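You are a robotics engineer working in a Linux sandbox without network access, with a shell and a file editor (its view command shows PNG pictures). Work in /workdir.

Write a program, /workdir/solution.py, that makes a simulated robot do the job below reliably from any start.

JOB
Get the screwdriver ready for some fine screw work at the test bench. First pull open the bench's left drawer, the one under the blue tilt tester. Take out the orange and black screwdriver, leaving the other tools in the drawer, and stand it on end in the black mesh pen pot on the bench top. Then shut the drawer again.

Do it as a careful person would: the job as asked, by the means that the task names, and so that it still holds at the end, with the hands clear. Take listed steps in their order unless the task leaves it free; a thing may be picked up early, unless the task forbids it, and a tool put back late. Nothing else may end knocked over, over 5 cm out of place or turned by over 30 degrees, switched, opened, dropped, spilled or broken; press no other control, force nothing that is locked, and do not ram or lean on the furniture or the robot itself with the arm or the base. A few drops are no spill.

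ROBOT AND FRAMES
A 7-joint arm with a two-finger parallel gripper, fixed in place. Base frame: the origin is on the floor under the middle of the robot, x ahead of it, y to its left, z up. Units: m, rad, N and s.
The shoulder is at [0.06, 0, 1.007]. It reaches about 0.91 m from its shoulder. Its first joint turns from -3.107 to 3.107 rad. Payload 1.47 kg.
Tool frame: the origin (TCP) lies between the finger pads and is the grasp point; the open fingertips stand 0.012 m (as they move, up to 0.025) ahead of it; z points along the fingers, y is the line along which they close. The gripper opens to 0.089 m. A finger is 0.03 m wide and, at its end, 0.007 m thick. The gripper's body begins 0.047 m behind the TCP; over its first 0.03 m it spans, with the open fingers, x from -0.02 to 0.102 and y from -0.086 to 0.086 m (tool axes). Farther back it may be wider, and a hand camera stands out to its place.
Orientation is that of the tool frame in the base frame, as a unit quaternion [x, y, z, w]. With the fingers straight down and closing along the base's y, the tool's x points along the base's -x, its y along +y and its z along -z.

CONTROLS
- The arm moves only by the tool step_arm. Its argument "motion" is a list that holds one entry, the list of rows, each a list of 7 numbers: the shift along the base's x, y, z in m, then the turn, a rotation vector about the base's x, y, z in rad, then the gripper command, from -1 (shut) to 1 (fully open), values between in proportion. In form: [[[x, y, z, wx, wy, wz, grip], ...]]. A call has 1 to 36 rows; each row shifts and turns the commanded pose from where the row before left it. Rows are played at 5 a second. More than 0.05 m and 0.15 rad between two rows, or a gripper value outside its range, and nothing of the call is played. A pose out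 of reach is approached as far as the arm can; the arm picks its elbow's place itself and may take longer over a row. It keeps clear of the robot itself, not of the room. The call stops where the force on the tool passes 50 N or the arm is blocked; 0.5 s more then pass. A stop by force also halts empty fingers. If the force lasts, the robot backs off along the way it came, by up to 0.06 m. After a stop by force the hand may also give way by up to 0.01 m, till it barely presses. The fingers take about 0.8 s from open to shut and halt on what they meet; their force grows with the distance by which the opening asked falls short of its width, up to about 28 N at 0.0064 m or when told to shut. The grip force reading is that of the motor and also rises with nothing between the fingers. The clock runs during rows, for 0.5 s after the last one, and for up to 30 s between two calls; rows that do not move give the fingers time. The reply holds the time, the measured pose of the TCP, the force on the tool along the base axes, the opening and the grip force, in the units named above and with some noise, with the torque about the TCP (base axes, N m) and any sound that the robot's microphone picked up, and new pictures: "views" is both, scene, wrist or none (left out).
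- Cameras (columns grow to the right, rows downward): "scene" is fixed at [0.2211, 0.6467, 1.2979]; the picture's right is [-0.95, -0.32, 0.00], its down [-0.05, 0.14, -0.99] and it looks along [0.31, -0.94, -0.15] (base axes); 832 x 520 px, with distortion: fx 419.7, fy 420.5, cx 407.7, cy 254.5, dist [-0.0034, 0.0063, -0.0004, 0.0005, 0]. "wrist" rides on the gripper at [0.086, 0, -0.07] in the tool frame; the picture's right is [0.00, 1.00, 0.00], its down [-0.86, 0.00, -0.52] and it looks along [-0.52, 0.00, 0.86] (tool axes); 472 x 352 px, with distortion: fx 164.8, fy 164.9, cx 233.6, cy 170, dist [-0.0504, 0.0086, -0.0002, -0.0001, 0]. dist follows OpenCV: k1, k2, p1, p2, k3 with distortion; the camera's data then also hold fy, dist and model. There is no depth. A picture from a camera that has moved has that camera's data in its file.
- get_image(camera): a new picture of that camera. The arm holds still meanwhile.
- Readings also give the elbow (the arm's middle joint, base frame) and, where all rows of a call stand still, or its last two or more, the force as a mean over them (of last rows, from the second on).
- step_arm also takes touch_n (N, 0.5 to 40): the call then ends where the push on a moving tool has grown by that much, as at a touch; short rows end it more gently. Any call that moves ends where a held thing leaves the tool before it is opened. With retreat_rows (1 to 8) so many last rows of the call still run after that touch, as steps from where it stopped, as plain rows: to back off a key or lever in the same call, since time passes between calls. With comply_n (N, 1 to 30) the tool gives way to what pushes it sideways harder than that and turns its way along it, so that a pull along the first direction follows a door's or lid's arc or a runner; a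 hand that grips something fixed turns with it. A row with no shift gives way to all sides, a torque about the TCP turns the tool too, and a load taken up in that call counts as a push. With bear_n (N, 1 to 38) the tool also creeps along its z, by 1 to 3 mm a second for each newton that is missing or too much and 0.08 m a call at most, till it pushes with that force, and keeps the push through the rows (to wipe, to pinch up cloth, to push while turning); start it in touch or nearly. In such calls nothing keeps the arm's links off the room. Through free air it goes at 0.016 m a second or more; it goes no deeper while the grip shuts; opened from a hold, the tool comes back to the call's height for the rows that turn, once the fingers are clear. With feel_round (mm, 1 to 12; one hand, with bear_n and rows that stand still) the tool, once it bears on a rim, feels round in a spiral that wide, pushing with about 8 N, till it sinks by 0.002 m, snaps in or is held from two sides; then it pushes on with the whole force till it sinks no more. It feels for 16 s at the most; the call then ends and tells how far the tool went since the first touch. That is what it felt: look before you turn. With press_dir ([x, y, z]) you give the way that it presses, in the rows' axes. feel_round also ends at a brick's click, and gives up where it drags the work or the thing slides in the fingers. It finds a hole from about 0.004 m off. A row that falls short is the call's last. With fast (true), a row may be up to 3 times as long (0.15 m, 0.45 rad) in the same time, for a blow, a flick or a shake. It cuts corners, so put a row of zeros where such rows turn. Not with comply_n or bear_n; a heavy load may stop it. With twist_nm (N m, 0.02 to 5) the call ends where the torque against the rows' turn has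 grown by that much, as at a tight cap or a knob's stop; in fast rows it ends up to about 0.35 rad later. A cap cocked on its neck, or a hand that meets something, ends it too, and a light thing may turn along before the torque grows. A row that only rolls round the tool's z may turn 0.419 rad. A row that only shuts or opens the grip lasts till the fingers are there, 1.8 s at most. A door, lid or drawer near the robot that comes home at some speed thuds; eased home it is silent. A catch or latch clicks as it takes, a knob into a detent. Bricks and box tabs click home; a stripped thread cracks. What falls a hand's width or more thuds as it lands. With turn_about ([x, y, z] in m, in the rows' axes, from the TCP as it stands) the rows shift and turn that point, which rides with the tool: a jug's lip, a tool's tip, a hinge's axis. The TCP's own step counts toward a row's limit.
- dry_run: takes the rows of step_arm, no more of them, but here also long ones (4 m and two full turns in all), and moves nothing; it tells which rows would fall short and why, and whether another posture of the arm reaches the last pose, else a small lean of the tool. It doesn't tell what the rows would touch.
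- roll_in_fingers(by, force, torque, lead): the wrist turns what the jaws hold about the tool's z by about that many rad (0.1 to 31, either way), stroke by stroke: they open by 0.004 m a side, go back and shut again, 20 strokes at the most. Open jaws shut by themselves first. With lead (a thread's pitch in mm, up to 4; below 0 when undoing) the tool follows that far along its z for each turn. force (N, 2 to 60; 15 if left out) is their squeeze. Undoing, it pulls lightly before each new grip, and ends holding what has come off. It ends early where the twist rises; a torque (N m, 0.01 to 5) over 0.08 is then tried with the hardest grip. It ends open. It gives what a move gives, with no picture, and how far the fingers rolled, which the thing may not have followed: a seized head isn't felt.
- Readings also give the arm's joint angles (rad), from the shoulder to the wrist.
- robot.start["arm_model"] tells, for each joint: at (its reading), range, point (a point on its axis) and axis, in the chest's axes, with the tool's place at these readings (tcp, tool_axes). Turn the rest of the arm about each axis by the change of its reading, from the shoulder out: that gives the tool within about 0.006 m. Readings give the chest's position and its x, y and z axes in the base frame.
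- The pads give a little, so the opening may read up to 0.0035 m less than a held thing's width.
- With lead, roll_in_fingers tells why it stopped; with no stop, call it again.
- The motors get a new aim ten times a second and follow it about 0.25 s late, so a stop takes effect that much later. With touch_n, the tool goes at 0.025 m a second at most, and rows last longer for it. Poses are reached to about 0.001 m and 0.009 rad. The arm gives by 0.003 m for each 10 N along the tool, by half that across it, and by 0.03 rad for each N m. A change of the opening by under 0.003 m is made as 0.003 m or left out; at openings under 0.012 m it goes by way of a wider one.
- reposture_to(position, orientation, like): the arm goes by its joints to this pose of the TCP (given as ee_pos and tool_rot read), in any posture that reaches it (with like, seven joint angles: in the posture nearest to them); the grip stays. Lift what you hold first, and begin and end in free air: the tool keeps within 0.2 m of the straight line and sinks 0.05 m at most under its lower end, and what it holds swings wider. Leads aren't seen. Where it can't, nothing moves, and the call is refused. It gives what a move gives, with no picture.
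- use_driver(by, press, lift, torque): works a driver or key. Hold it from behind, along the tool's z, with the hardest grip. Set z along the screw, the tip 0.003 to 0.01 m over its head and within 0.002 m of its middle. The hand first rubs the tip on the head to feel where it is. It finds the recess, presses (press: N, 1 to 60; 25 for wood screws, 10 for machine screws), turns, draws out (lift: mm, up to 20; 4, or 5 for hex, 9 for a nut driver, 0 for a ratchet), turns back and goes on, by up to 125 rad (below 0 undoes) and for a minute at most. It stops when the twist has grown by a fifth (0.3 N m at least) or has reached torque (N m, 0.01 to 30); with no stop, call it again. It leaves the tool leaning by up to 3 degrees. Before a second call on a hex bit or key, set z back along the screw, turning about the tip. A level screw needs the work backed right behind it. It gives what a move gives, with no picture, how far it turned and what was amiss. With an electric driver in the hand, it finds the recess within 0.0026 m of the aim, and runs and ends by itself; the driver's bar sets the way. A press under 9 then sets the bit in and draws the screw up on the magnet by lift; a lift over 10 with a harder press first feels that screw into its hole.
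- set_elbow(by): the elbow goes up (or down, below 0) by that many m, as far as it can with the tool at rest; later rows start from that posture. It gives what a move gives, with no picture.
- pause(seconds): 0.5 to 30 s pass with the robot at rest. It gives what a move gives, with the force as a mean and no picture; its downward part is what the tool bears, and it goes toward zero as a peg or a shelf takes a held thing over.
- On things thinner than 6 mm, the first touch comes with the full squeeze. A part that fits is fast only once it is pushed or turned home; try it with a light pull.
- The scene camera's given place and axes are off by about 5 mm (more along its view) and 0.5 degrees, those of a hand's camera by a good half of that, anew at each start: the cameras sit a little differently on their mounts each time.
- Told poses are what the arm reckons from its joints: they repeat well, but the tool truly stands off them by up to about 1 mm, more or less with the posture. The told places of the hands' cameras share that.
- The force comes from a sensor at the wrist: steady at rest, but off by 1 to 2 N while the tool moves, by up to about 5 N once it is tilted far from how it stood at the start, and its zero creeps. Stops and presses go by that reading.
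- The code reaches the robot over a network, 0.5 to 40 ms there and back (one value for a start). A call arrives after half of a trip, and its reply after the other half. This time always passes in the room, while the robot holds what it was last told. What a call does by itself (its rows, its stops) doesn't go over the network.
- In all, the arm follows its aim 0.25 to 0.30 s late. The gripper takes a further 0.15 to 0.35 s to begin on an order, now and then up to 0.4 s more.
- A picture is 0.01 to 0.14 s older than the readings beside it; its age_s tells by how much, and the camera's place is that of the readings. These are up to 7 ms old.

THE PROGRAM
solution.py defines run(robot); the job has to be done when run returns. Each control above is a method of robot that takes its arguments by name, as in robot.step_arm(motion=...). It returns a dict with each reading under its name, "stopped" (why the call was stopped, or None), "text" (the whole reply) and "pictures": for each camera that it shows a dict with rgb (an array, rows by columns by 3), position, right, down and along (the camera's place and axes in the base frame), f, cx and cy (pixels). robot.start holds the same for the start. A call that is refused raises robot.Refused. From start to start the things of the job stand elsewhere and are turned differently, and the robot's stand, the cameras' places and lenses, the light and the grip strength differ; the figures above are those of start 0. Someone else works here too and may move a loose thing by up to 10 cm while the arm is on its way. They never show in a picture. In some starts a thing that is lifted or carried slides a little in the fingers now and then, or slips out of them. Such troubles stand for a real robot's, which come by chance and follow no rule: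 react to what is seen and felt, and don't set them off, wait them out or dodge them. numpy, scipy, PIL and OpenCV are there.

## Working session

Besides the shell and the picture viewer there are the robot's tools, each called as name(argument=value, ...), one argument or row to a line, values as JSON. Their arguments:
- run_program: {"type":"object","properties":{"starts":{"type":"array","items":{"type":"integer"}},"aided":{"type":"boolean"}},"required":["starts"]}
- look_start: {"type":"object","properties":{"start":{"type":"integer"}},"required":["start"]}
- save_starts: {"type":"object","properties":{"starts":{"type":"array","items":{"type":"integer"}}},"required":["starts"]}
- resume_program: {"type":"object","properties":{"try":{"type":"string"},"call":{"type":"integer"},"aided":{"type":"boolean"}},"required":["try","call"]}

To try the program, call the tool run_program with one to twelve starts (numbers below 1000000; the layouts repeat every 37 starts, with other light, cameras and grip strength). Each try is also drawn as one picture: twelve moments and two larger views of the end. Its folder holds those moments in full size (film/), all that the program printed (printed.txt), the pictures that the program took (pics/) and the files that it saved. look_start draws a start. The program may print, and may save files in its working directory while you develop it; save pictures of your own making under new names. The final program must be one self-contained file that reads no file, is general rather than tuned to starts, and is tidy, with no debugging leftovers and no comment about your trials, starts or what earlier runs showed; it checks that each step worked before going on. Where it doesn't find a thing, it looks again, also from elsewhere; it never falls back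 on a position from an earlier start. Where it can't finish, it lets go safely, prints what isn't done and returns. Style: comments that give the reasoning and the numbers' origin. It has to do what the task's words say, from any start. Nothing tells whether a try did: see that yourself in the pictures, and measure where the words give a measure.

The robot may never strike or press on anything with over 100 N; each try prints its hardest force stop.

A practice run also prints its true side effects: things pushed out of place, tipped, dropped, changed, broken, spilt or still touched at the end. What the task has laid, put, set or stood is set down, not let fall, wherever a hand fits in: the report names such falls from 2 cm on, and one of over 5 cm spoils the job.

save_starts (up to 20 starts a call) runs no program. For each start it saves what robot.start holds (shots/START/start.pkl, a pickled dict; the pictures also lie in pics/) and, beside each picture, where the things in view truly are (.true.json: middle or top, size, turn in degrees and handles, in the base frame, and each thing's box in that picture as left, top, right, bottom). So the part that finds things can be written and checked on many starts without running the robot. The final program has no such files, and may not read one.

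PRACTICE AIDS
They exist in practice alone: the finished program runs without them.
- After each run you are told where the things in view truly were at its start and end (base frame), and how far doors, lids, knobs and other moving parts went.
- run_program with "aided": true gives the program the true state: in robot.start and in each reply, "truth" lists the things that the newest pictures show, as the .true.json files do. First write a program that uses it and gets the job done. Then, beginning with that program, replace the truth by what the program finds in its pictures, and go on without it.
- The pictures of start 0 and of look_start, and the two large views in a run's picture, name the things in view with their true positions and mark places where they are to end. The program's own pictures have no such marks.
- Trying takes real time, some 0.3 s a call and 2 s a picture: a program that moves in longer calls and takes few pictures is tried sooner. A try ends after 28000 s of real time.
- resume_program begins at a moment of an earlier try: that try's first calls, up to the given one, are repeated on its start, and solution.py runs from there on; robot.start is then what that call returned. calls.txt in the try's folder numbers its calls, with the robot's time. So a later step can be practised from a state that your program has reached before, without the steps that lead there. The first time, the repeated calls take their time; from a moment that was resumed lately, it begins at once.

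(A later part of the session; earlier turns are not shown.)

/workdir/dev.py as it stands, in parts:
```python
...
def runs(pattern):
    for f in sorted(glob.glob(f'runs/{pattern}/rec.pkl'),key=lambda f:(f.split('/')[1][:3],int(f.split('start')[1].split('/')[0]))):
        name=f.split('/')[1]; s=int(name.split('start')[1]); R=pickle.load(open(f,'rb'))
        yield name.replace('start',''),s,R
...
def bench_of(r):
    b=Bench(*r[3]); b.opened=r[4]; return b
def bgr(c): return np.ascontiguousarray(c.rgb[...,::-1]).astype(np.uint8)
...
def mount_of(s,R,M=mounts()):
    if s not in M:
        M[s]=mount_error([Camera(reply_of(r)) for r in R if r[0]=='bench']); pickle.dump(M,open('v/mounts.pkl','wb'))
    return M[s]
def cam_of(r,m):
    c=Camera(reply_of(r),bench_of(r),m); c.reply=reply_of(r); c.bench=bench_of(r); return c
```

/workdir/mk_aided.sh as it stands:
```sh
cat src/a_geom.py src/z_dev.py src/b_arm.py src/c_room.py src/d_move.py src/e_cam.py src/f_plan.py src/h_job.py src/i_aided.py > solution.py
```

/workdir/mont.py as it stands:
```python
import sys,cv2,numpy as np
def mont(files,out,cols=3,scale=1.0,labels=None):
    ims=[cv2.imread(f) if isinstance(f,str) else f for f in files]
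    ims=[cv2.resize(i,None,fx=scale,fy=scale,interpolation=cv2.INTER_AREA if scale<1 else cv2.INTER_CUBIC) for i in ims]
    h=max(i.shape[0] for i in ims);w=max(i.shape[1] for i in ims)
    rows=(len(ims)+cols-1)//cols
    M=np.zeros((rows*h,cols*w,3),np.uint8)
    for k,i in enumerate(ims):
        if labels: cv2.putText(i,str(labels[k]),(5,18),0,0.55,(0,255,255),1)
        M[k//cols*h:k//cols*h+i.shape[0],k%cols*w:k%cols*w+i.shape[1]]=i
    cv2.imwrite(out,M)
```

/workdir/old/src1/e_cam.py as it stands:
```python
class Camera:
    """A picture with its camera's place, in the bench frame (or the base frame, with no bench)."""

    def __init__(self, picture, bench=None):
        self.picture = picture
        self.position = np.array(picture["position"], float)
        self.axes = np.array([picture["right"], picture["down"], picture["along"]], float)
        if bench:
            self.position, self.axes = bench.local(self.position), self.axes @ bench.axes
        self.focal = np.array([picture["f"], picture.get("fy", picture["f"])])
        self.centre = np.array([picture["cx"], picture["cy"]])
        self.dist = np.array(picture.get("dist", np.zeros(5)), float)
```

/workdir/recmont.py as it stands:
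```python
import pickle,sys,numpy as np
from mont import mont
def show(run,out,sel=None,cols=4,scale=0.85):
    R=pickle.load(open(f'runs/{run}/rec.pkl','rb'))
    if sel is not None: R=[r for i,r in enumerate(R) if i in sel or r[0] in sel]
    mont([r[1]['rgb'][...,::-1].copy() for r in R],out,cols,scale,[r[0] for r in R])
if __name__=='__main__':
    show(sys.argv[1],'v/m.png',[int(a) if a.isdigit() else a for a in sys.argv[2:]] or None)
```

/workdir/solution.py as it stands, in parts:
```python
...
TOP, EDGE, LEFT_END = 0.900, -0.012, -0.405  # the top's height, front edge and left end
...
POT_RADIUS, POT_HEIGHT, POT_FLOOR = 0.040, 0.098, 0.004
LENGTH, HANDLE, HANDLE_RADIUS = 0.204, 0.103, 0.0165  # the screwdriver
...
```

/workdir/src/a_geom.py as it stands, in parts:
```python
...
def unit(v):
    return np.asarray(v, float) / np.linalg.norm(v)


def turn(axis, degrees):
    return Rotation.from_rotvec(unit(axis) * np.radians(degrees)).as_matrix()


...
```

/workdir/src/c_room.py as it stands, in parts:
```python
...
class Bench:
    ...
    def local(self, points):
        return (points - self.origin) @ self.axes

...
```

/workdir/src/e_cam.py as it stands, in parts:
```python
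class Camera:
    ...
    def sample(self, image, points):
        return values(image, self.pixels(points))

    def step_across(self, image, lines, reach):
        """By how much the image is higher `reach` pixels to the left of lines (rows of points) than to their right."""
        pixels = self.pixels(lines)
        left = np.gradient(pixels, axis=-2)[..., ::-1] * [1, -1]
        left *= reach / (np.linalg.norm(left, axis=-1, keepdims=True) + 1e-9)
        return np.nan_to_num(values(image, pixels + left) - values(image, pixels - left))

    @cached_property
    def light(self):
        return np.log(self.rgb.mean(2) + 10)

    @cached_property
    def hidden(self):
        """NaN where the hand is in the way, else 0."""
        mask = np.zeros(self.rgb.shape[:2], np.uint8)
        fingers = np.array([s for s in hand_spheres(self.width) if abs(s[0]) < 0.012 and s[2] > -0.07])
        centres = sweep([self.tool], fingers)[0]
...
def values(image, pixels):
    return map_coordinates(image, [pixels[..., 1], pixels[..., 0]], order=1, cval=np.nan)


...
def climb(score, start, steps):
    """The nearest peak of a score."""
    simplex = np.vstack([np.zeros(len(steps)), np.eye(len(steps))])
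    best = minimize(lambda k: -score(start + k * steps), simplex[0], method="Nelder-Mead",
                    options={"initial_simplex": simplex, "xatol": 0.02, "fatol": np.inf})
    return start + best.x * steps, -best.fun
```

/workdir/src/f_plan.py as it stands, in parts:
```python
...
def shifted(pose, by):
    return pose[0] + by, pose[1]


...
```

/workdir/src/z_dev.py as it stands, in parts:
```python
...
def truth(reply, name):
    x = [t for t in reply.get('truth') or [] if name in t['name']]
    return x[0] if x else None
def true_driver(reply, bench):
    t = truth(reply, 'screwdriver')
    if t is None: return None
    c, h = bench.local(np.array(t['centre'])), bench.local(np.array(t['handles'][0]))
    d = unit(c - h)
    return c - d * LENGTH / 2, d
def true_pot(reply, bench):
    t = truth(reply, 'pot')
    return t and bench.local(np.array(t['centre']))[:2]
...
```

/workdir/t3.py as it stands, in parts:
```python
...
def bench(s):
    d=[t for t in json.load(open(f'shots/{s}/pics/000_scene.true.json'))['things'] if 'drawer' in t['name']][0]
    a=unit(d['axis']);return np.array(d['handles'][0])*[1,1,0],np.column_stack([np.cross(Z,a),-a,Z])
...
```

View /workdir/v/m.png

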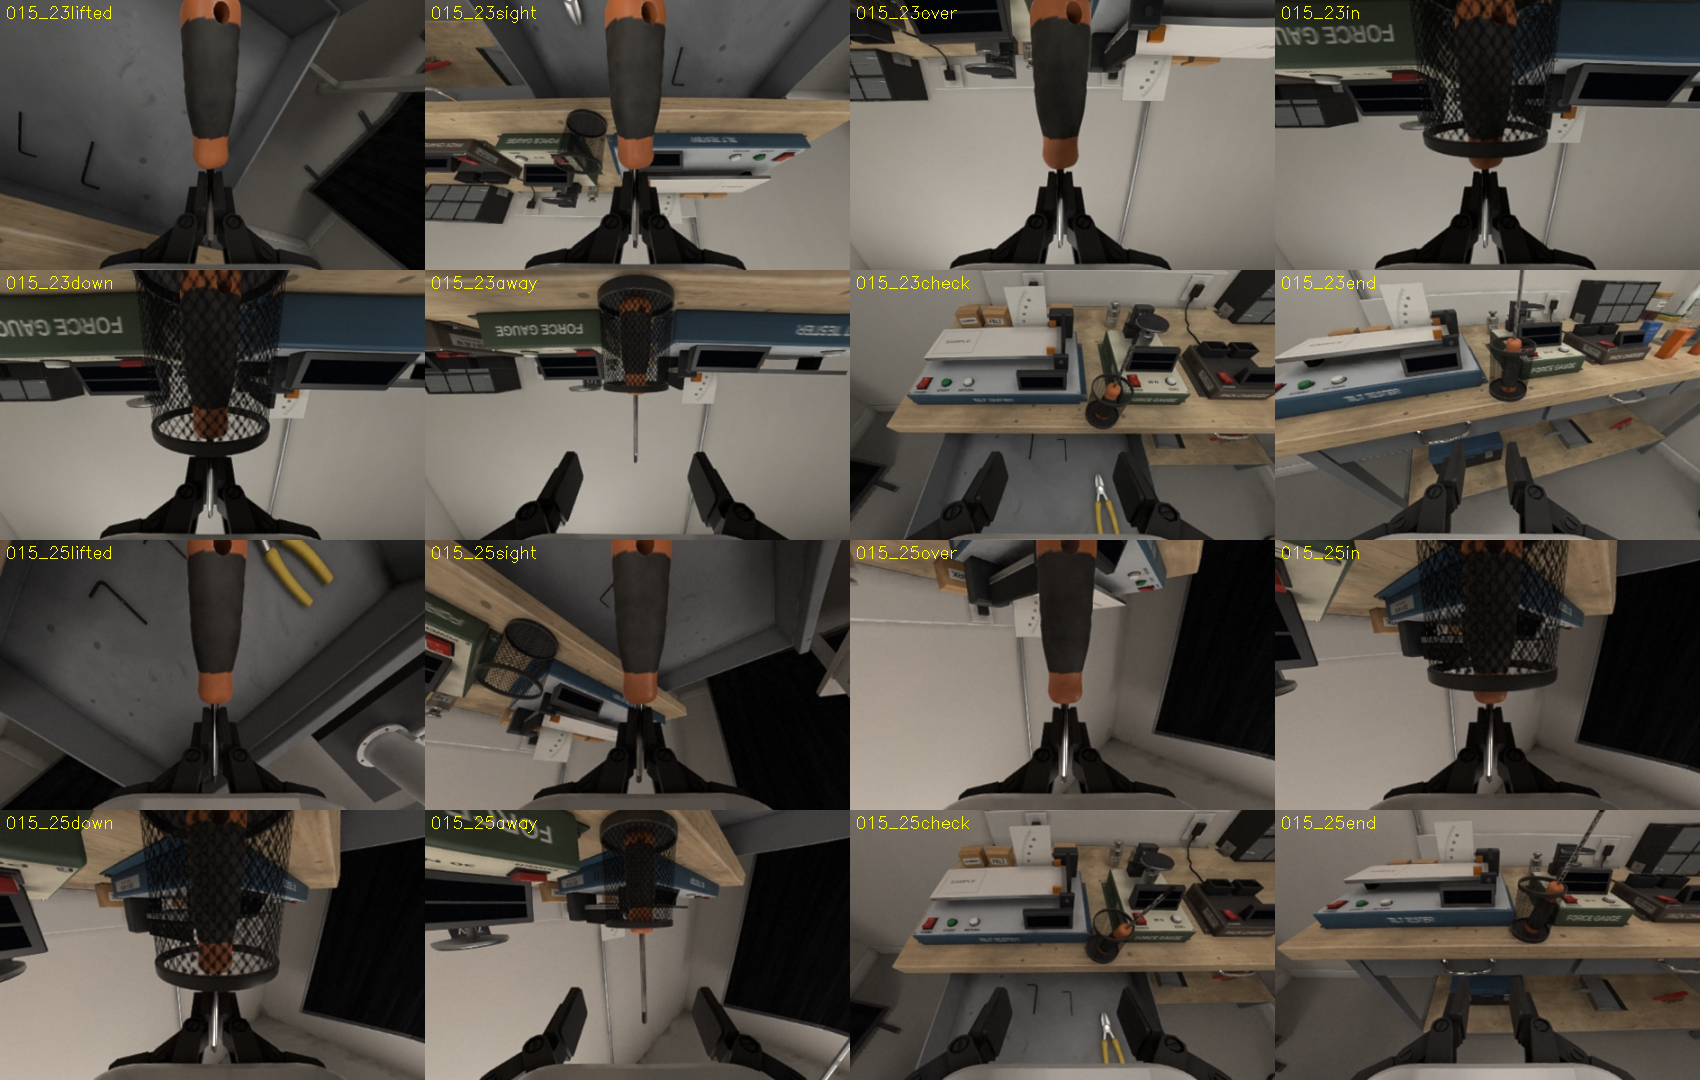

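```bash
cd /workdir; python3 - <<'E'
s=open('src/e_cam.py').read()
a=s.index('    def step_across('); b=s.index('    @cached_property\n    def light')
s=s[:a]+'''    def beside(self, image, lines, reach):
        """The image's values `reach` pixels to the left and to the right of lines (rows of points)."""
        pixels = self.pixels(lines)
        left = np.gradient(pixels, axis=-2)[..., ::-1] * [1, -1]
        left *= reach / (np.linalg.norm(left, axis=-1, keepdims=True) + 1e-9)
        return values(image, pixels + left), values(image, pixels - left)

    def step_across(self, image, lines, reach):
        return np.nan_to_num(np.subtract(*self.beside(image, lines, reach)))

'''+s[b:]
open('src/e_cam.py','w').write(s)
E
cat >> src/e_see.py <<'E'


def pot_likeness(cameras, places):
    """The mesh shows little, but the pot's base is a dark disc on the wood and its rim is a dark band."""
    angles = np.linspace(0, 2 * np.pi, 40, endpoint=False)
    circle = np.c_[np.cos(angles), np.sin(angles), 0 * angles]
    foot = np.concatenate([places, np.full((*places.shape[:-1], 1), TOP)], -1)[..., None, :]
    total = 0
    for camera in cameras:
        light = camera.light + camera.hidden
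        inside, outside = (camera.sample(light, foot + circle * r + Z * 0.004) for r in (PA[0], PA[1]))
        wood = camera.sample(camera.warmth, foot + circle * PA[1] + Z * 0.004) > 0.06
        rim = foot + circle * PA[2] + Z * PA[3]
        reach = PA[4] * camera.focal[0] / np.linalg.norm(rim - camera.position, axis=-1, keepdims=True)
        band = np.mean(camera.beside(light, rim, reach), 0) - camera.sample(light, rim)
        total = total + np.nan_to_num(np.clip(outside - inside, -1, 1) * wood).mean(-1) \
            + np.nan_to_num(np.clip(band, -0.5, 0.5)).mean(-1)
    return total / len(cameras)


PA=np.array([0.032,0.040,0.039,0.094,0.006])
def locate_pot(cameras, near=(0.1, 0.08), reach=0.45):
    """The pot's middle on the bench top, or None."""
    steps = np.arange(-reach, reach, min(0.004, reach / 15))
    places = np.array([p for p in near + np.array(list(product(steps, steps))) if EDGE + 0.015 < p[1] < 0.2])
    place, likeness = climb(lambda p: pot_likeness(cameras, p), places[pot_likeness(cameras, places).argmax()],
                            np.full(2, 0.002))
    return place, likeness
E
cat > t11.py <<'E'
from dev import *
import dev
D={}
for name,s,R in runs('01[45]_*'):
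    m=mount_of(s,R)
    for i,r in enumerate(R):
        if r[0] in 'bench sight in away check'.split():
            c=cam_of(r,m); t=true_pot(c.reply,c.bench)
            if t is not None: D.setdefault(r[0]+(str(i) if r[0]=='bench' else ''),[]).append((name,c,t))
if len(sys.argv)>1:
    def f(p):
        dev.PA[:]=p
        return np.mean([pot_likeness([c],t) for k in D for n,c,t in D[k][::2]])
    print(climb(f,PA.copy(),np.ones(5)*.002))
for k in D:
    E=[];t0=time.time()
    for n,c,t in D[k]:
        p,l=locate_pot([c]) if k[0]=='b' else locate_pot([c],t+.005,0.03 if k=='in' else .13)
        # best rival
        g=np.array(list(product(np.arange(-.3,.5,.006),np.arange(0,.2,.006)))); g=g[np.linalg.norm(g-t,axis=1)>.03]
        E.append([*(p-t)*1000,l,pot_likeness([c],g).max()])
    E=np.array(E); print(k,len(E),'mean',E.mean(0),'std',E[:,:2].std(0),'max',np.abs(E[:,:2]).max(0),'least',E[:,2].min(),'rival',E[:,3].max(),'%.1f'%((time.time()-t0)/len(E)))
E
python3 t11.py; python3 t11.py 1
```

```text
bench0 16 mean [-5.451 -0.683  0.562  0.242] std [1.391 1.579] max [7.291 3.625] least 0.4525485692367275 rival 0.3037694157455756 0.5
bench1 16 mean [-6.185 -5.802  0.59   0.305] std [1.828 1.568] max [9.106 8.334] least 0.5141694865207267 rival 0.3694142052939535 0.5
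sight 15 mean [-1.476 -7.388  0.749  0.339] std [1.793 2.484] max [ 3.829 11.478] least 0.6331203869304303 rival 0.3997652609542812 0.2
in 14 mean [0.193 2.15  0.342 0.21 ] std [1.993 3.44 ] max [3.211 7.898] least 0.2408015622135465 rival 0.3530935301458281 0.2
away 14 mean [ 3.538 -0.923  0.538  0.34 ] std [ 6.752 10.044] max [14.981 21.441] least 0.4404023670562025 rival 0.4916514535784121 0.2
check 14 mean [-1.465 -2.269  0.674  0.355] std [1.068 1.152] max [2.936 4.435] least 0.6321112630159454 rival 0.41187350881764456 0.2
(array([0.025, 0.052, 0.038, 0.092, 0.01 ]), np.float64(0.8083045057746491))
bench0 16 mean [-1.174  1.264  0.99   0.451] std [1.787 2.255] max [4.294 6.668] least 0.7709342300752295 rival 0.48225865830924214 0.5
bench1 16 mean [-0.537  1.118  0.93   0.556] std [2.111 4.213] max [ 5.619 13.094] least 0.7561662739835064 rival 0.6004816198085422 0.5
sight 15 mean [-0.259 -0.655  1.04   0.59 ] std [1.84 2.83] max [4.638 4.892] least 0.9497348895849191 rival 0.6687780409194659 0.2
in 14 mean [0.609 4.078 0.343 0.267] std [2.229 3.234] max [3.315 8.895] least 0.22784475623117323 rival 0.45740154606507516 0.2
away 14 mean [2.194 2.806 0.826 0.489] std [4.728 5.004] max [10.064 13.985] least 0.6649186423203906 rival 0.7003220725197341 0.2
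check 14 mean [0.666 6.079 1.044 0.635] std [1.256 2.531] max [2.922 8.959] least 0.9944796196472223 rival 0.6792075038167087 0.2
```

```bash
cd /workdir; cat > t12.py <<'E'
from dev import *
L=[];N=[]
a=np.linspace(0,2*np.pi,40,endpoint=False); C=np.c_[np.cos(a),np.sin(a),0*a]
for name,s,R in runs('015_start2[05]'):
    m=mount_of(s,R)
    for r in R[1:]:
        if r[0] in 'bench sight in away'.split():
            c=cam_of(r,m); t=np.r_[true_pot(c.reply,c.bench),TOP]
            u=c.pixels(t+Z*.05); k=3 if r[0] in('bench','sight','away') else 2.2; h=int(210/k)
            o=np.maximum(u-[h,h*1.15],0).astype(int)
            im=cv2.resize(np.clip(bgr(c)[o[1]:o[1]+int(2.3*h),o[0]:o[0]+2*h]*1.6,0,255).astype(np.uint8),None,fx=k,fy=k,interpolation=cv2.INTER_CUBIC)
            for rr,z,col in ((.04,0,(0,0,255)),(.04,.098,(0,255,0))):
                for p in c.pixels(t+C*rr+Z*z): cv2.circle(im,tuple(((p-o+.5)*k).astype(int)),1,col,-1)
            L.append(im);N.append(name+r[0])
mont(L,'v/m.png',4,1,N)
E
python3 t12.py
```

```text
(no output)
```

View /workdir/v/m.png

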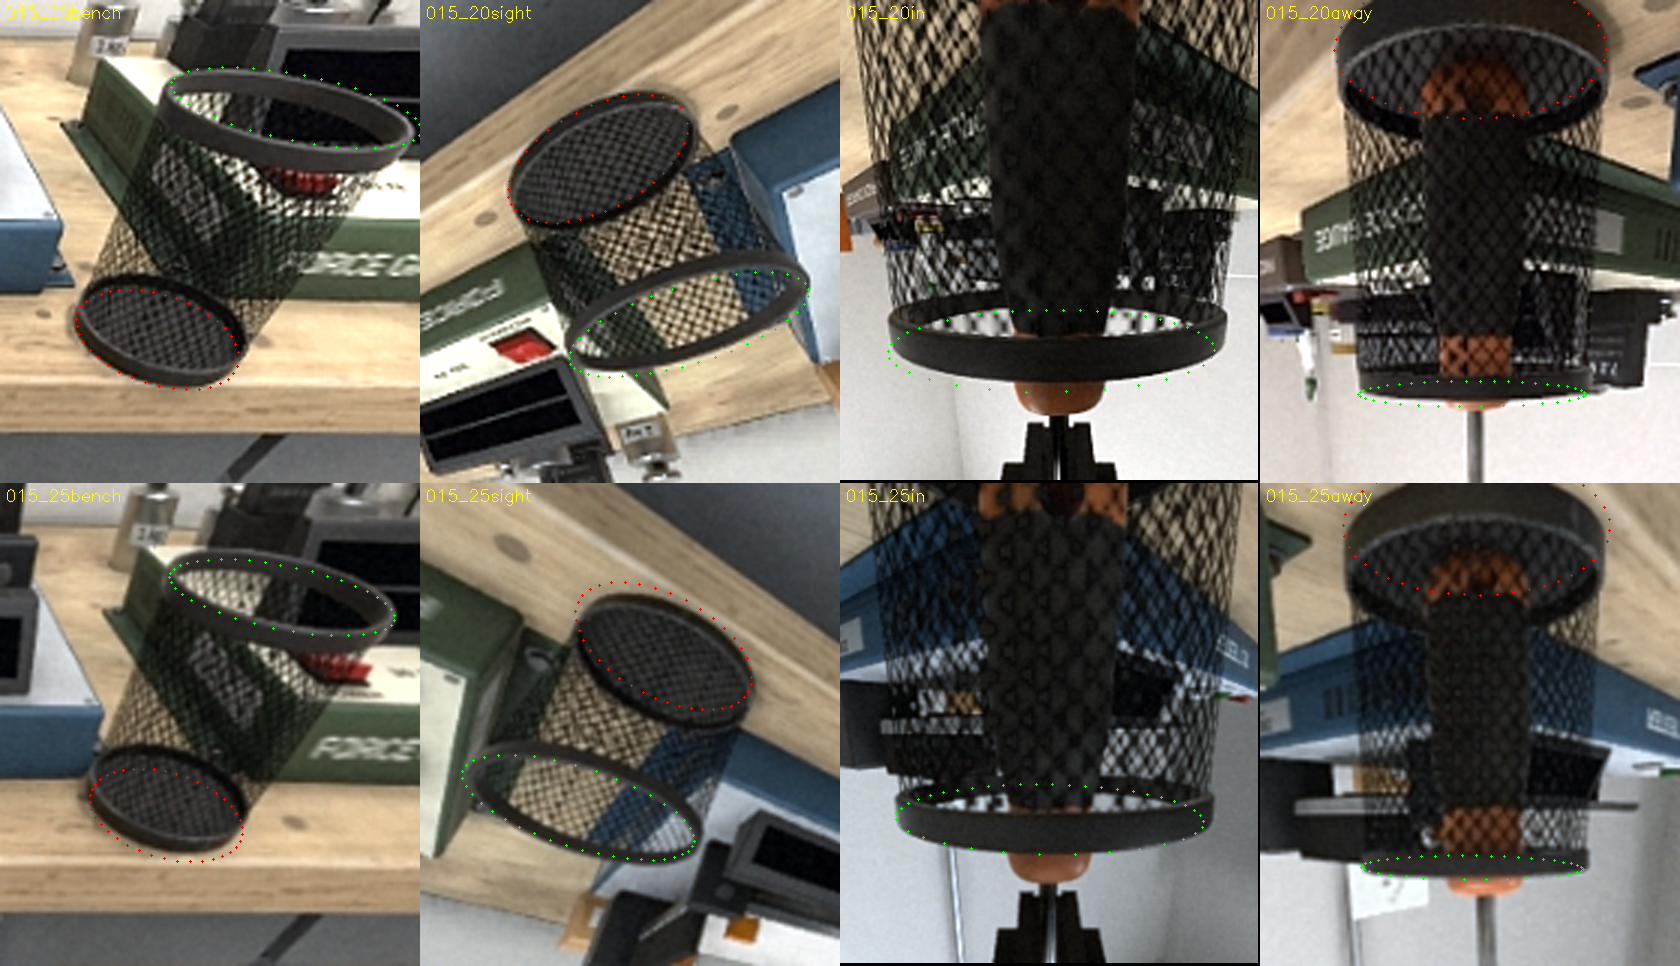

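```bash
cd /workdir; python3 - <<'E'
s=open('src/e_see.py').read()
a=s.index('def pot_likeness(')
s=s[:a]+'''def pot_likeness(cameras, places):
    """The mesh shows little, but the pot's base is a dark disc on the wood and its rim is a dark band.
    Base and rim are both 0.008 m high."""
    angles = np.linspace(0, 2 * np.pi, 48, endpoint=False)
    ring = POT_RADIUS * np.c_[np.cos(angles), np.sin(angles), 0 * angles]
    foot = np.concatenate([places, np.full((*places.shape[:-1], 1), TOP)], -1)[..., None, :]
    total = 0
    for camera in cameras:
        light, away = camera.light + camera.hidden, (foot - camera.position) * [1, 1, 0]
        behind = (ring * away).sum(-1, keepdims=True) / np.linalg.norm(away, axis=-1, keepdims=True) / POT_RADIUS
        base = foot + ring + Z * 0.004 * (1 + behind)
        inside, outside = camera.beside(light, base, PA[0])
        on_wood = camera.beside(camera.warmth, base, PA[0]+1)[1] > 0.06
        rim = foot + ring + Z * PA[1]
        reach = PA[2] * camera.focal[0] / np.linalg.norm(rim - camera.position, axis=-1, keepdims=True)
        band = np.mean(camera.beside(light, rim, reach), 0) - camera.sample(light, rim)
        total += np.nan_to_num(np.clip(outside - inside, -1, 1) * on_wood).mean(-1)
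        total += np.nan_to_num(np.clip(band, -0.5, PA[3])).mean(-1)
    return total / len(cameras)


PA=np.array([2,0.093,0.006,0.8])
def locate_pot(cameras, near=(0.1, 0.08), reach=0.45):
    """The pot's middle on the bench top, or None."""
    steps = np.arange(-reach, reach, min(0.004, reach / 15))
    places = np.array([p for p in near + np.array(list(product(steps, steps))) if EDGE + 0.015 < p[1] < 0.2])
    place, likeness = climb(lambda p: pot_likeness(cameras, p), places[pot_likeness(cameras, places).argmax()],
                            np.full(2, 0.002))
    return place, likeness
'''
open('src/e_see.py','w').write(s)
s=open('t11.py').read()
a=s.index('if len(sys.argv)'); b=s.index('for k in D:\n')
s=s[:a]+"if len(sys.argv)>1: dev.PA[:]=eval(sys.argv[1])\n"+s[b:]
s+='''
E=[]
for name,s,R in runs('01[45]_*'):
    for r in R:
        if r[0]=='over':
            c=cam_of(r,mount_of(s,R)); t=true_pot(c.reply,c.bench)
            if t is None: t=np.array([.155,.019])
            c.position=c.position-Z*.1; c.tool=shifted(c.tool,-Z*.1); E.append(locate_pot([c],t,.03)[1])
print('absent',np.array(E))
'''
open('t11.py','w').write(s)
E
python3 t11.py; python3 t11.py "[3,0.092,0.007,0.8]"
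```

```text
bench0 16 mean [-0.445  2.353  1.17   0.239] std [1.822 1.629] max [3.518 4.951] least 0.908356290033503 rival 0.2681945796945602 0.5
bench1 16 mean [1.33  2.909 1.012 0.31 ] std [1.167 2.097] max [3.889 8.17 ] least 0.5974175581961484 rival 0.3436881066778082 0.4
sight 15 mean [-0.084 -0.455  1.108  0.4  ] std [1.547 2.749] max [2.845 5.763] least 0.9546798094250972 rival 0.48523131415939313 0.2
in 14 mean [1.6   1.645 0.464 0.22 ] std [2.668 7.923] max [ 6.547 21.546] least 0.2746663380671947 rival 0.31405830717810174 0.1
away 14 mean [0.002 2.073 0.643 0.347] std [2.18  5.202] max [ 4.796 13.019] least 0.46062021750511806 rival 0.4265433108464167 0.1
check 14 mean [-0.084 -0.09   1.024  0.345] std [0.92  1.121] max [1.908 2.077] least 0.9501282217710301 rival 0.4059417595134046 0.1
absent [0.128 0.113 0.139 0.122 0.11  0.124 0.099 0.128 0.091 0.125 0.135 0.154 0.13  0.171]
bench0 16 mean [0.895 2.953 1.151 0.302] std [2.328 1.768] max [4.557 5.629] least 0.9107083497426618 rival 0.33381197492636727 0.3
bench1 16 mean [2.373 4.189 0.995 0.395] std [1.78 1.92] max [5.137 8.059] least 0.626628530027934 rival 0.4390476957119863 0.5
sight 15 mean [-0.188 -1.358  1.084  0.516] std [1.347 3.408] max [3.064 6.552] least 0.9640492230986635 rival 0.6824655021515695 0.2
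in 14 mean [0.455 1.309 0.473 0.231] std [3.575 8.049] max [11.068 21.483] least 0.2180850501251189 rival 0.34950794367040205 0.2
away 14 mean [0.075 1.285 0.732 0.354] std [2.322 3.768] max [ 4.715 12.213] least 0.5372061010027924 rival 0.47734209482015444 0.3
check 14 mean [0.318 1.152 1.075 0.44 ] std [1.074 1.834] max [2.375 3.734] least 1.0491183949689757 rival 0.4952593207072191 0.3
absent [0.131 0.116 0.147 0.122 0.112 0.144 0.115 0.117 0.122 0.129 0.15  0.173 0.142 0.207]
```

```bash
cd /workdir; sed -n 13,58p runs/015_start26/log.txt | grep -v ^begin | cut -c1-170
```

```text
SNAP 2 find t 56.7 drv [-0.205 -0.166  0.762] [-0.071  0.997  0.   ] inhand pot [0.155 0.019]
SNAP 3 find t 58.9 drv [-0.205 -0.166  0.762] [-0.071  0.997  0.   ] inhand pot [0.155 0.019]
shift (array([-0.036, -0.   ,  0.006]), array([0.985, 0.   , 0.174])) (0.044, 0.033, np.float64(0.010999999999999996), np.float64(0.007873668379780109)) [-0.012  0.173 -0
SNAP 4 pre t 71.0 drv [-0.205 -0.166  0.762] [-0.071  0.997  0.   ] inhand pot [0.155 0.019]
SNAP 5 pre t 73.2 drv [-0.205 -0.166  0.762] [-0.071  0.997  0.   ] inhand pot [0.155 0.019]
pinch screwdriver 0.0332 [0.2, -0.5, 0.1]
SNAP 6 gripped t 79.2 drv [-0.203 -0.166  0.762] [-0.089  0.996  0.   ] inhand [-0.037  0.001  0.007] [ 0.985 -0.018  0.172] pot [0.155 0.019]
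SNAP 7 find t 92.2 drv [-0.166 -0.251  0.762] [-0.087  0.996  0.   ] inhand pot [0.155 0.019]
SNAP 8 find t 96.0 drv [-0.166 -0.251  0.762] [-0.087  0.996  0.   ] inhand pot [0.155 0.019]
pick (array([0.124, 0.   , 0.036]), array([-0.985, -0.   , -0.174])) (0.02, 0.006, np.float64(0.010999999999999996), np.float64(0.025967625693223986)) [ 0.015 -0.173 -0.9
SNAP 9 pre t 111.6 drv [-0.166 -0.251  0.762] [-0.087  0.996  0.   ] inhand pot [0.155 0.019]
SNAP 10 pre t 113.8 drv [-0.159 -0.165  0.762] [-0.107  0.994  0.   ] inhand pot [0.155 0.019]
!!! the screwdriver is not where it was
SNAP 11 find t 125.7 drv [-0.159 -0.165  0.762] [-0.107  0.994  0.   ] inhand pot [0.155 0.019]
SNAP 12 find t 128.1 drv [-0.159 -0.165  0.762] [-0.107  0.994  0.   ] inhand pot [0.155 0.019]
shift (array([-0.036,  0.   ,  0.006]), array([0.985, 0.   , 0.174])) (0.044, 0.033, np.float64(0.010999999999999996), np.float64(0.027331469125703115)) [-0.018  0.173 -0
SNAP 13 pre t 141.5 drv [-0.159 -0.165  0.762] [-0.107  0.994  0.   ] inhand pot [0.155 0.019]
SNAP 14 pre t 143.6 drv [-0.159 -0.165  0.762] [-0.107  0.994  0.   ] inhand pot [0.155 0.019]
pinch screwdriver 0.0332 [0.4, -0.5, 0.2]
SNAP 15 gripped t 149.5 drv [-0.159 -0.165  0.762] [-0.107  0.994  0.   ] inhand [-0.037  0.001  0.006] [ 0.985 -0.003  0.174] pot [0.155 0.019]
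SNAP 16 find t 161.7 drv [-0.164 -0.25   0.762] [-0.107  0.994  0.   ] inhand pot [0.155 0.019]
SNAP 17 find t 164.1 drv [-0.164 -0.25   0.762] [-0.107  0.994  0.   ] inhand pot [0.155 0.019]
pick (array([ 0.124, -0.   ,  0.036]), array([-0.985, -0.   , -0.174])) (0.02, 0.006, np.float64(0.010999999999999996), np.float64(0.026114182858497308)) [ 0.018 -0.173 -
SNAP 18 pre t 179.3 drv [-0.164 -0.25   0.762] [-0.107  0.994  0.   ] inhand pot [0.155 0.019]
SNAP 19 pre t 181.4 drv [-0.164 -0.25   0.762] [-0.107  0.994  0.   ] inhand pot [0.155 0.019]
pinch screwdriver 0.0061 [0.1, -0.4, 0.0]
SNAP 20 gripped t 187.3 drv [-0.163 -0.25   0.761] [-0.107  0.994  0.018] inhand [ 0.124 -0.001  0.037] [-0.982  0.003 -0.187] pot [0.155 0.019]
SNAP 21 lifted t 190.2 drv [-0.163 -0.256  0.914] [-0.107  0.994  0.018] inhand [ 0.124 -0.001  0.037] [-0.983  0.003 -0.184] pot [0.155 0.019]
heading -25
SNAP 22 sight t 195.5 drv [ 0.209 -0.206  0.985] [0.318 0.653 0.688] inhand [0.125 0.    0.041] [-0.975 -0.013 -0.221] pot [0.155 0.019]
!!! SLID (array([ 0.125, -0.   ,  0.035]), array([-0.986,  0.   , -0.167])) (array([0.125, 0.   , 0.041]), array([-0.975, -0.   , -0.221]))
SNAP 23 over t 199.5 drv [0.156 0.018 1.021] [0. 0. 1.] inhand [ 0.125 -0.001  0.041] [-0.976  0.005 -0.217] pot [0.155 0.019]
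SNAP 24 in t 205.9 drv [0.155 0.018 0.92 ] [0.018 0.    1.   ] inhand [0.124 0.    0.041] [-0.978 -0.012 -0.21 ] pot [0.155 0.019]
SNAP 25 down t 210.4 drv [0.158 0.018 0.904] [-0.018 -0.018  1.   ] inhand [ 0.124 -0.001  0.042] [-0.973  0.004 -0.232] pot [0.155 0.019]
```

```bash
cd /workdir; python3 recmont.py 015_start26 8 9 10 11; python3 - <<'E'
from dev import *
for name,s,R in runs('015_start26'):
    for i in (8,9,10,11):
        b=bench_of(R[i]); print([(t['name'][:8],b.local(np.array(t['centre']))[:2]) for t in R[i][2] if t['centre'][2]<0.8])
E
```

```text
[('left tes', array([-0.   , -0.232])), ('cross sc', array([-0.175, -0.149])), ('thick he', array([-0.058,  0.   ])), ('pliers', array([ 0.18 , -0.185])), ('thin hex', array([ 0.057, -0.015]))]
[('left tes', array([-0.   , -0.232])), ('cross sc', array([-0.175, -0.149])), ('thick he', array([-0.058,  0.   ])), ('thin hex', array([ 0.057, -0.015])), ('pliers', array([ 0.18 , -0.185]))]
[('left tes', array([-0.   , -0.232])), ('cross sc', array([-0.17 , -0.064])), ('thick he', array([-0.058,  0.   ])), ('thin hex', array([ 0.057, -0.015]))]
[('left tes', array([-0.   , -0.232])), ('cross sc', array([-0.17 , -0.064])), ('pliers', array([ 0.18 , -0.185])), ('thin hex', array([ 0.057, -0.015])), ('thick he', array([-0.058,  0.   ]))]
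```

View /workdir/v/m.png

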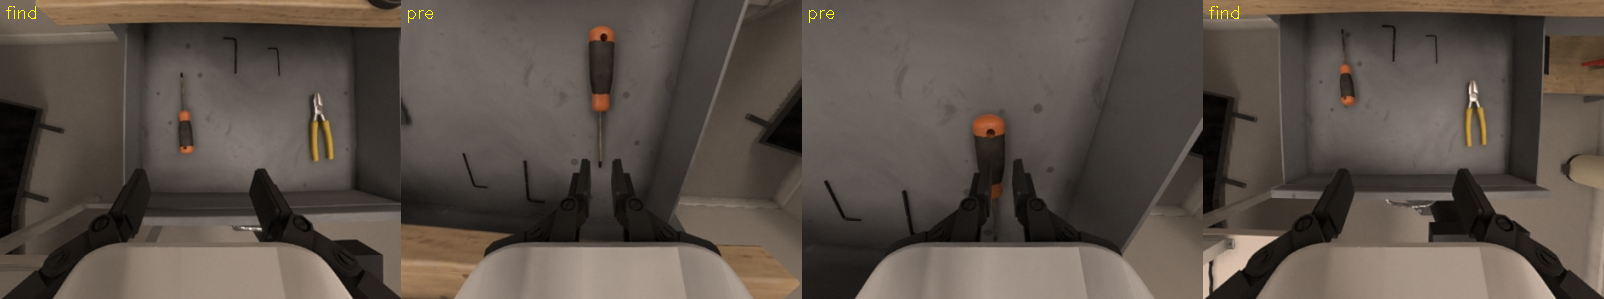

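```bash
cd /workdir; cat > t13.py <<'E'
from dev import *
import dev
for pa in ([2,0.093,0.006,0.8],[2,0.093,0.005,0.8],[1.5,0.093,0.0065,1.2]):
  dev.PA[:]=pa
  A=[];B=[];C=[]
  for name,s,R in runs('01[45]_*'):
    for r in R:
        if r[0] in('over','in','down'):
            c=cam_of(r,mount_of(s,R)); t=true_pot(c.reply,c.bench)
            if t is None: t=np.array([.155,.019])
            if r[0]=='over': c.position=c.position-Z*.1; c.tool=shifted(c.tool,-Z*.1); B.append(locate_pot([c],t,.01)[1])
            else:
                p,l=locate_pot([c],t,.01); (A if r[0]=='in' else C).append([l,*(p-t)*100])
  print(np.array(A).T.round(2),np.array(C).T.round(2),np.array(B).round(2),sep='\n')
E
python3 t13.py
```

```text
[[ 0.42  0.43  0.42  0.49  0.4   0.55  0.27  0.48  0.62  0.52  0.54  0.22  0.51  0.58]
 [ 0.3   0.07  0.12  0.23 -0.31 -0.18  0.42  0.4   0.29  0.23  0.1   0.89 -0.02 -0.12]
 [ 0.34  0.53  0.68  0.51  0.57  0.41 -0.92  0.45 -0.01  0.65  0.58 -0.18  0.67  0.39]]
[[ 0.59  0.65  0.64  0.62  0.6   0.68  0.31  0.75  0.58  0.65  0.63  0.26  0.74  0.55]
 [ 0.18  0.13  0.16  0.25 -0.19 -0.    0.18  0.47  0.3   0.28  0.33  0.36  0.13  0.06]
 [ 0.46  0.61  0.6   0.39  0.4   0.2  -0.89  0.43  0.13  0.59  0.58 -0.92  0.58  0.23]]
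[0.06 0.05 0.04 0.04 0.02 0.05 0.05 0.04 0.04 0.05 0.07 0.02 0.03 0.13]
[[ 0.38  0.44  0.44  0.5   0.37  0.5   0.25  0.49  0.62  0.52  0.55  0.25  0.53  0.56]
 [ 0.45  0.18  0.07  0.19 -0.18 -0.15  0.38  0.1   0.34  0.25  0.15  1.03 -0.08 -0.01]
 [-0.18  0.24  0.34  0.31  0.25  0.29 -0.98  0.35  0.01  0.47  0.49 -0.33  0.38  0.23]]
[[ 0.56  0.63  0.6   0.62  0.61  0.66  0.29  0.7   0.55  0.64  0.62  0.26  0.7   0.53]
 [ 0.14  0.12 -0.03  0.28 -0.16 -0.02  0.46  0.35  0.33  0.11  0.21  0.26  0.14  0.07]
 [ 0.14  0.46  0.22  0.32  0.16  0.15 -1.04  0.54  0.13  0.35  0.44 -1.16  0.58  0.24]]
[0.03 0.05 0.05 0.06 0.02 0.06 0.05 0.04 0.04 0.05 0.05 0.03 0.03 0.11]
[[ 0.52  0.53  0.51  0.59  0.46  0.67  0.3   0.58  0.86  0.65  0.66  0.25  0.61  0.79]
 [ 0.14  0.02  0.09  0.28 -0.32 -0.2   0.43  0.45  0.6   0.17  0.07  0.52 -0.    0.07]
 [ 0.52  0.58  0.61  0.58  0.66  0.42 -0.9   0.39  0.07  0.75  0.54 -1.05  0.8   0.4 ]]
[[ 0.79  0.9   0.91  0.86  0.86  0.95  0.46  0.92  0.81  0.91  0.88  0.35  0.94  0.71]
 [ 0.2   0.06  0.13  0.02 -0.23 -0.06 -0.15  0.41  0.34  0.24  0.22  0.09  0.1  -0.01]
 [ 0.33  0.6   0.6   0.37  0.5   0.49 -0.13  0.4   0.17  0.67  0.37 -0.38  0.56  0.34]]
[0.06 0.05 0.04 0.04 0.02 0.04 0.05 0.03 0.05 0.05 0.06 0.02 0.03 0.17]
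```

```bash
cd /workdir; cat >> dev.py <<'E'
def exact(cam):
    t = truth(cam.reply, 'screwdriver')
    if t is None: return None
    butt, d = true_driver(cam.reply, cam.bench)
    if abs(d[2]) < 0.05:
        e = cam.bench.axes.T @ turn(Z, t['yaw']) @ X; e *= np.sign(e @ d)
        butt, d = butt + (d - e) * LENGTH / 2, e
    return butt, d
E
cat > t14.py <<'E'
from dev import *
L=[];N=[]
for name,s,R in runs('015_start2[0345]'):
    m=mount_of(s,R)
    i=[k for k,r in enumerate(R) if r[0]=='gripped'][-1]
    for r in (R[i-1],):
        c=cam_of(r,m); b,d=exact(c)
        e=unit(np.cross(d,b+d*.05-c.position))
        S=np.arange(-.01,.215,.00015); T=np.arange(-.025,.025,.00015)
        P=b+S[None,:,None]*d+T[:,None,None]*e
        im=np.stack([np.nan_to_num(c.sample(c.rgb[...,k],P)) for k in (2,1,0)],-1)
        im=np.clip(im*1.6,0,255).astype(np.uint8).copy()
        for x in np.arange(0,.21,.01):
            u=int((x+.01)/.00015)
            for y in np.arange(-.02,.021,.005): cv2.circle(im,(u,int((y+.025)/.00015)),1,(0,255,0),-1)
        L.append(im);N.append(name+' cam s=%.3f dist %.3f'%((c.position-b)@d,np.linalg.norm(np.cross(c.position-b,d))))
mont(L,'v/m.png',1,1,N)
E
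python3 t14.py
```

```text
(no output)
```

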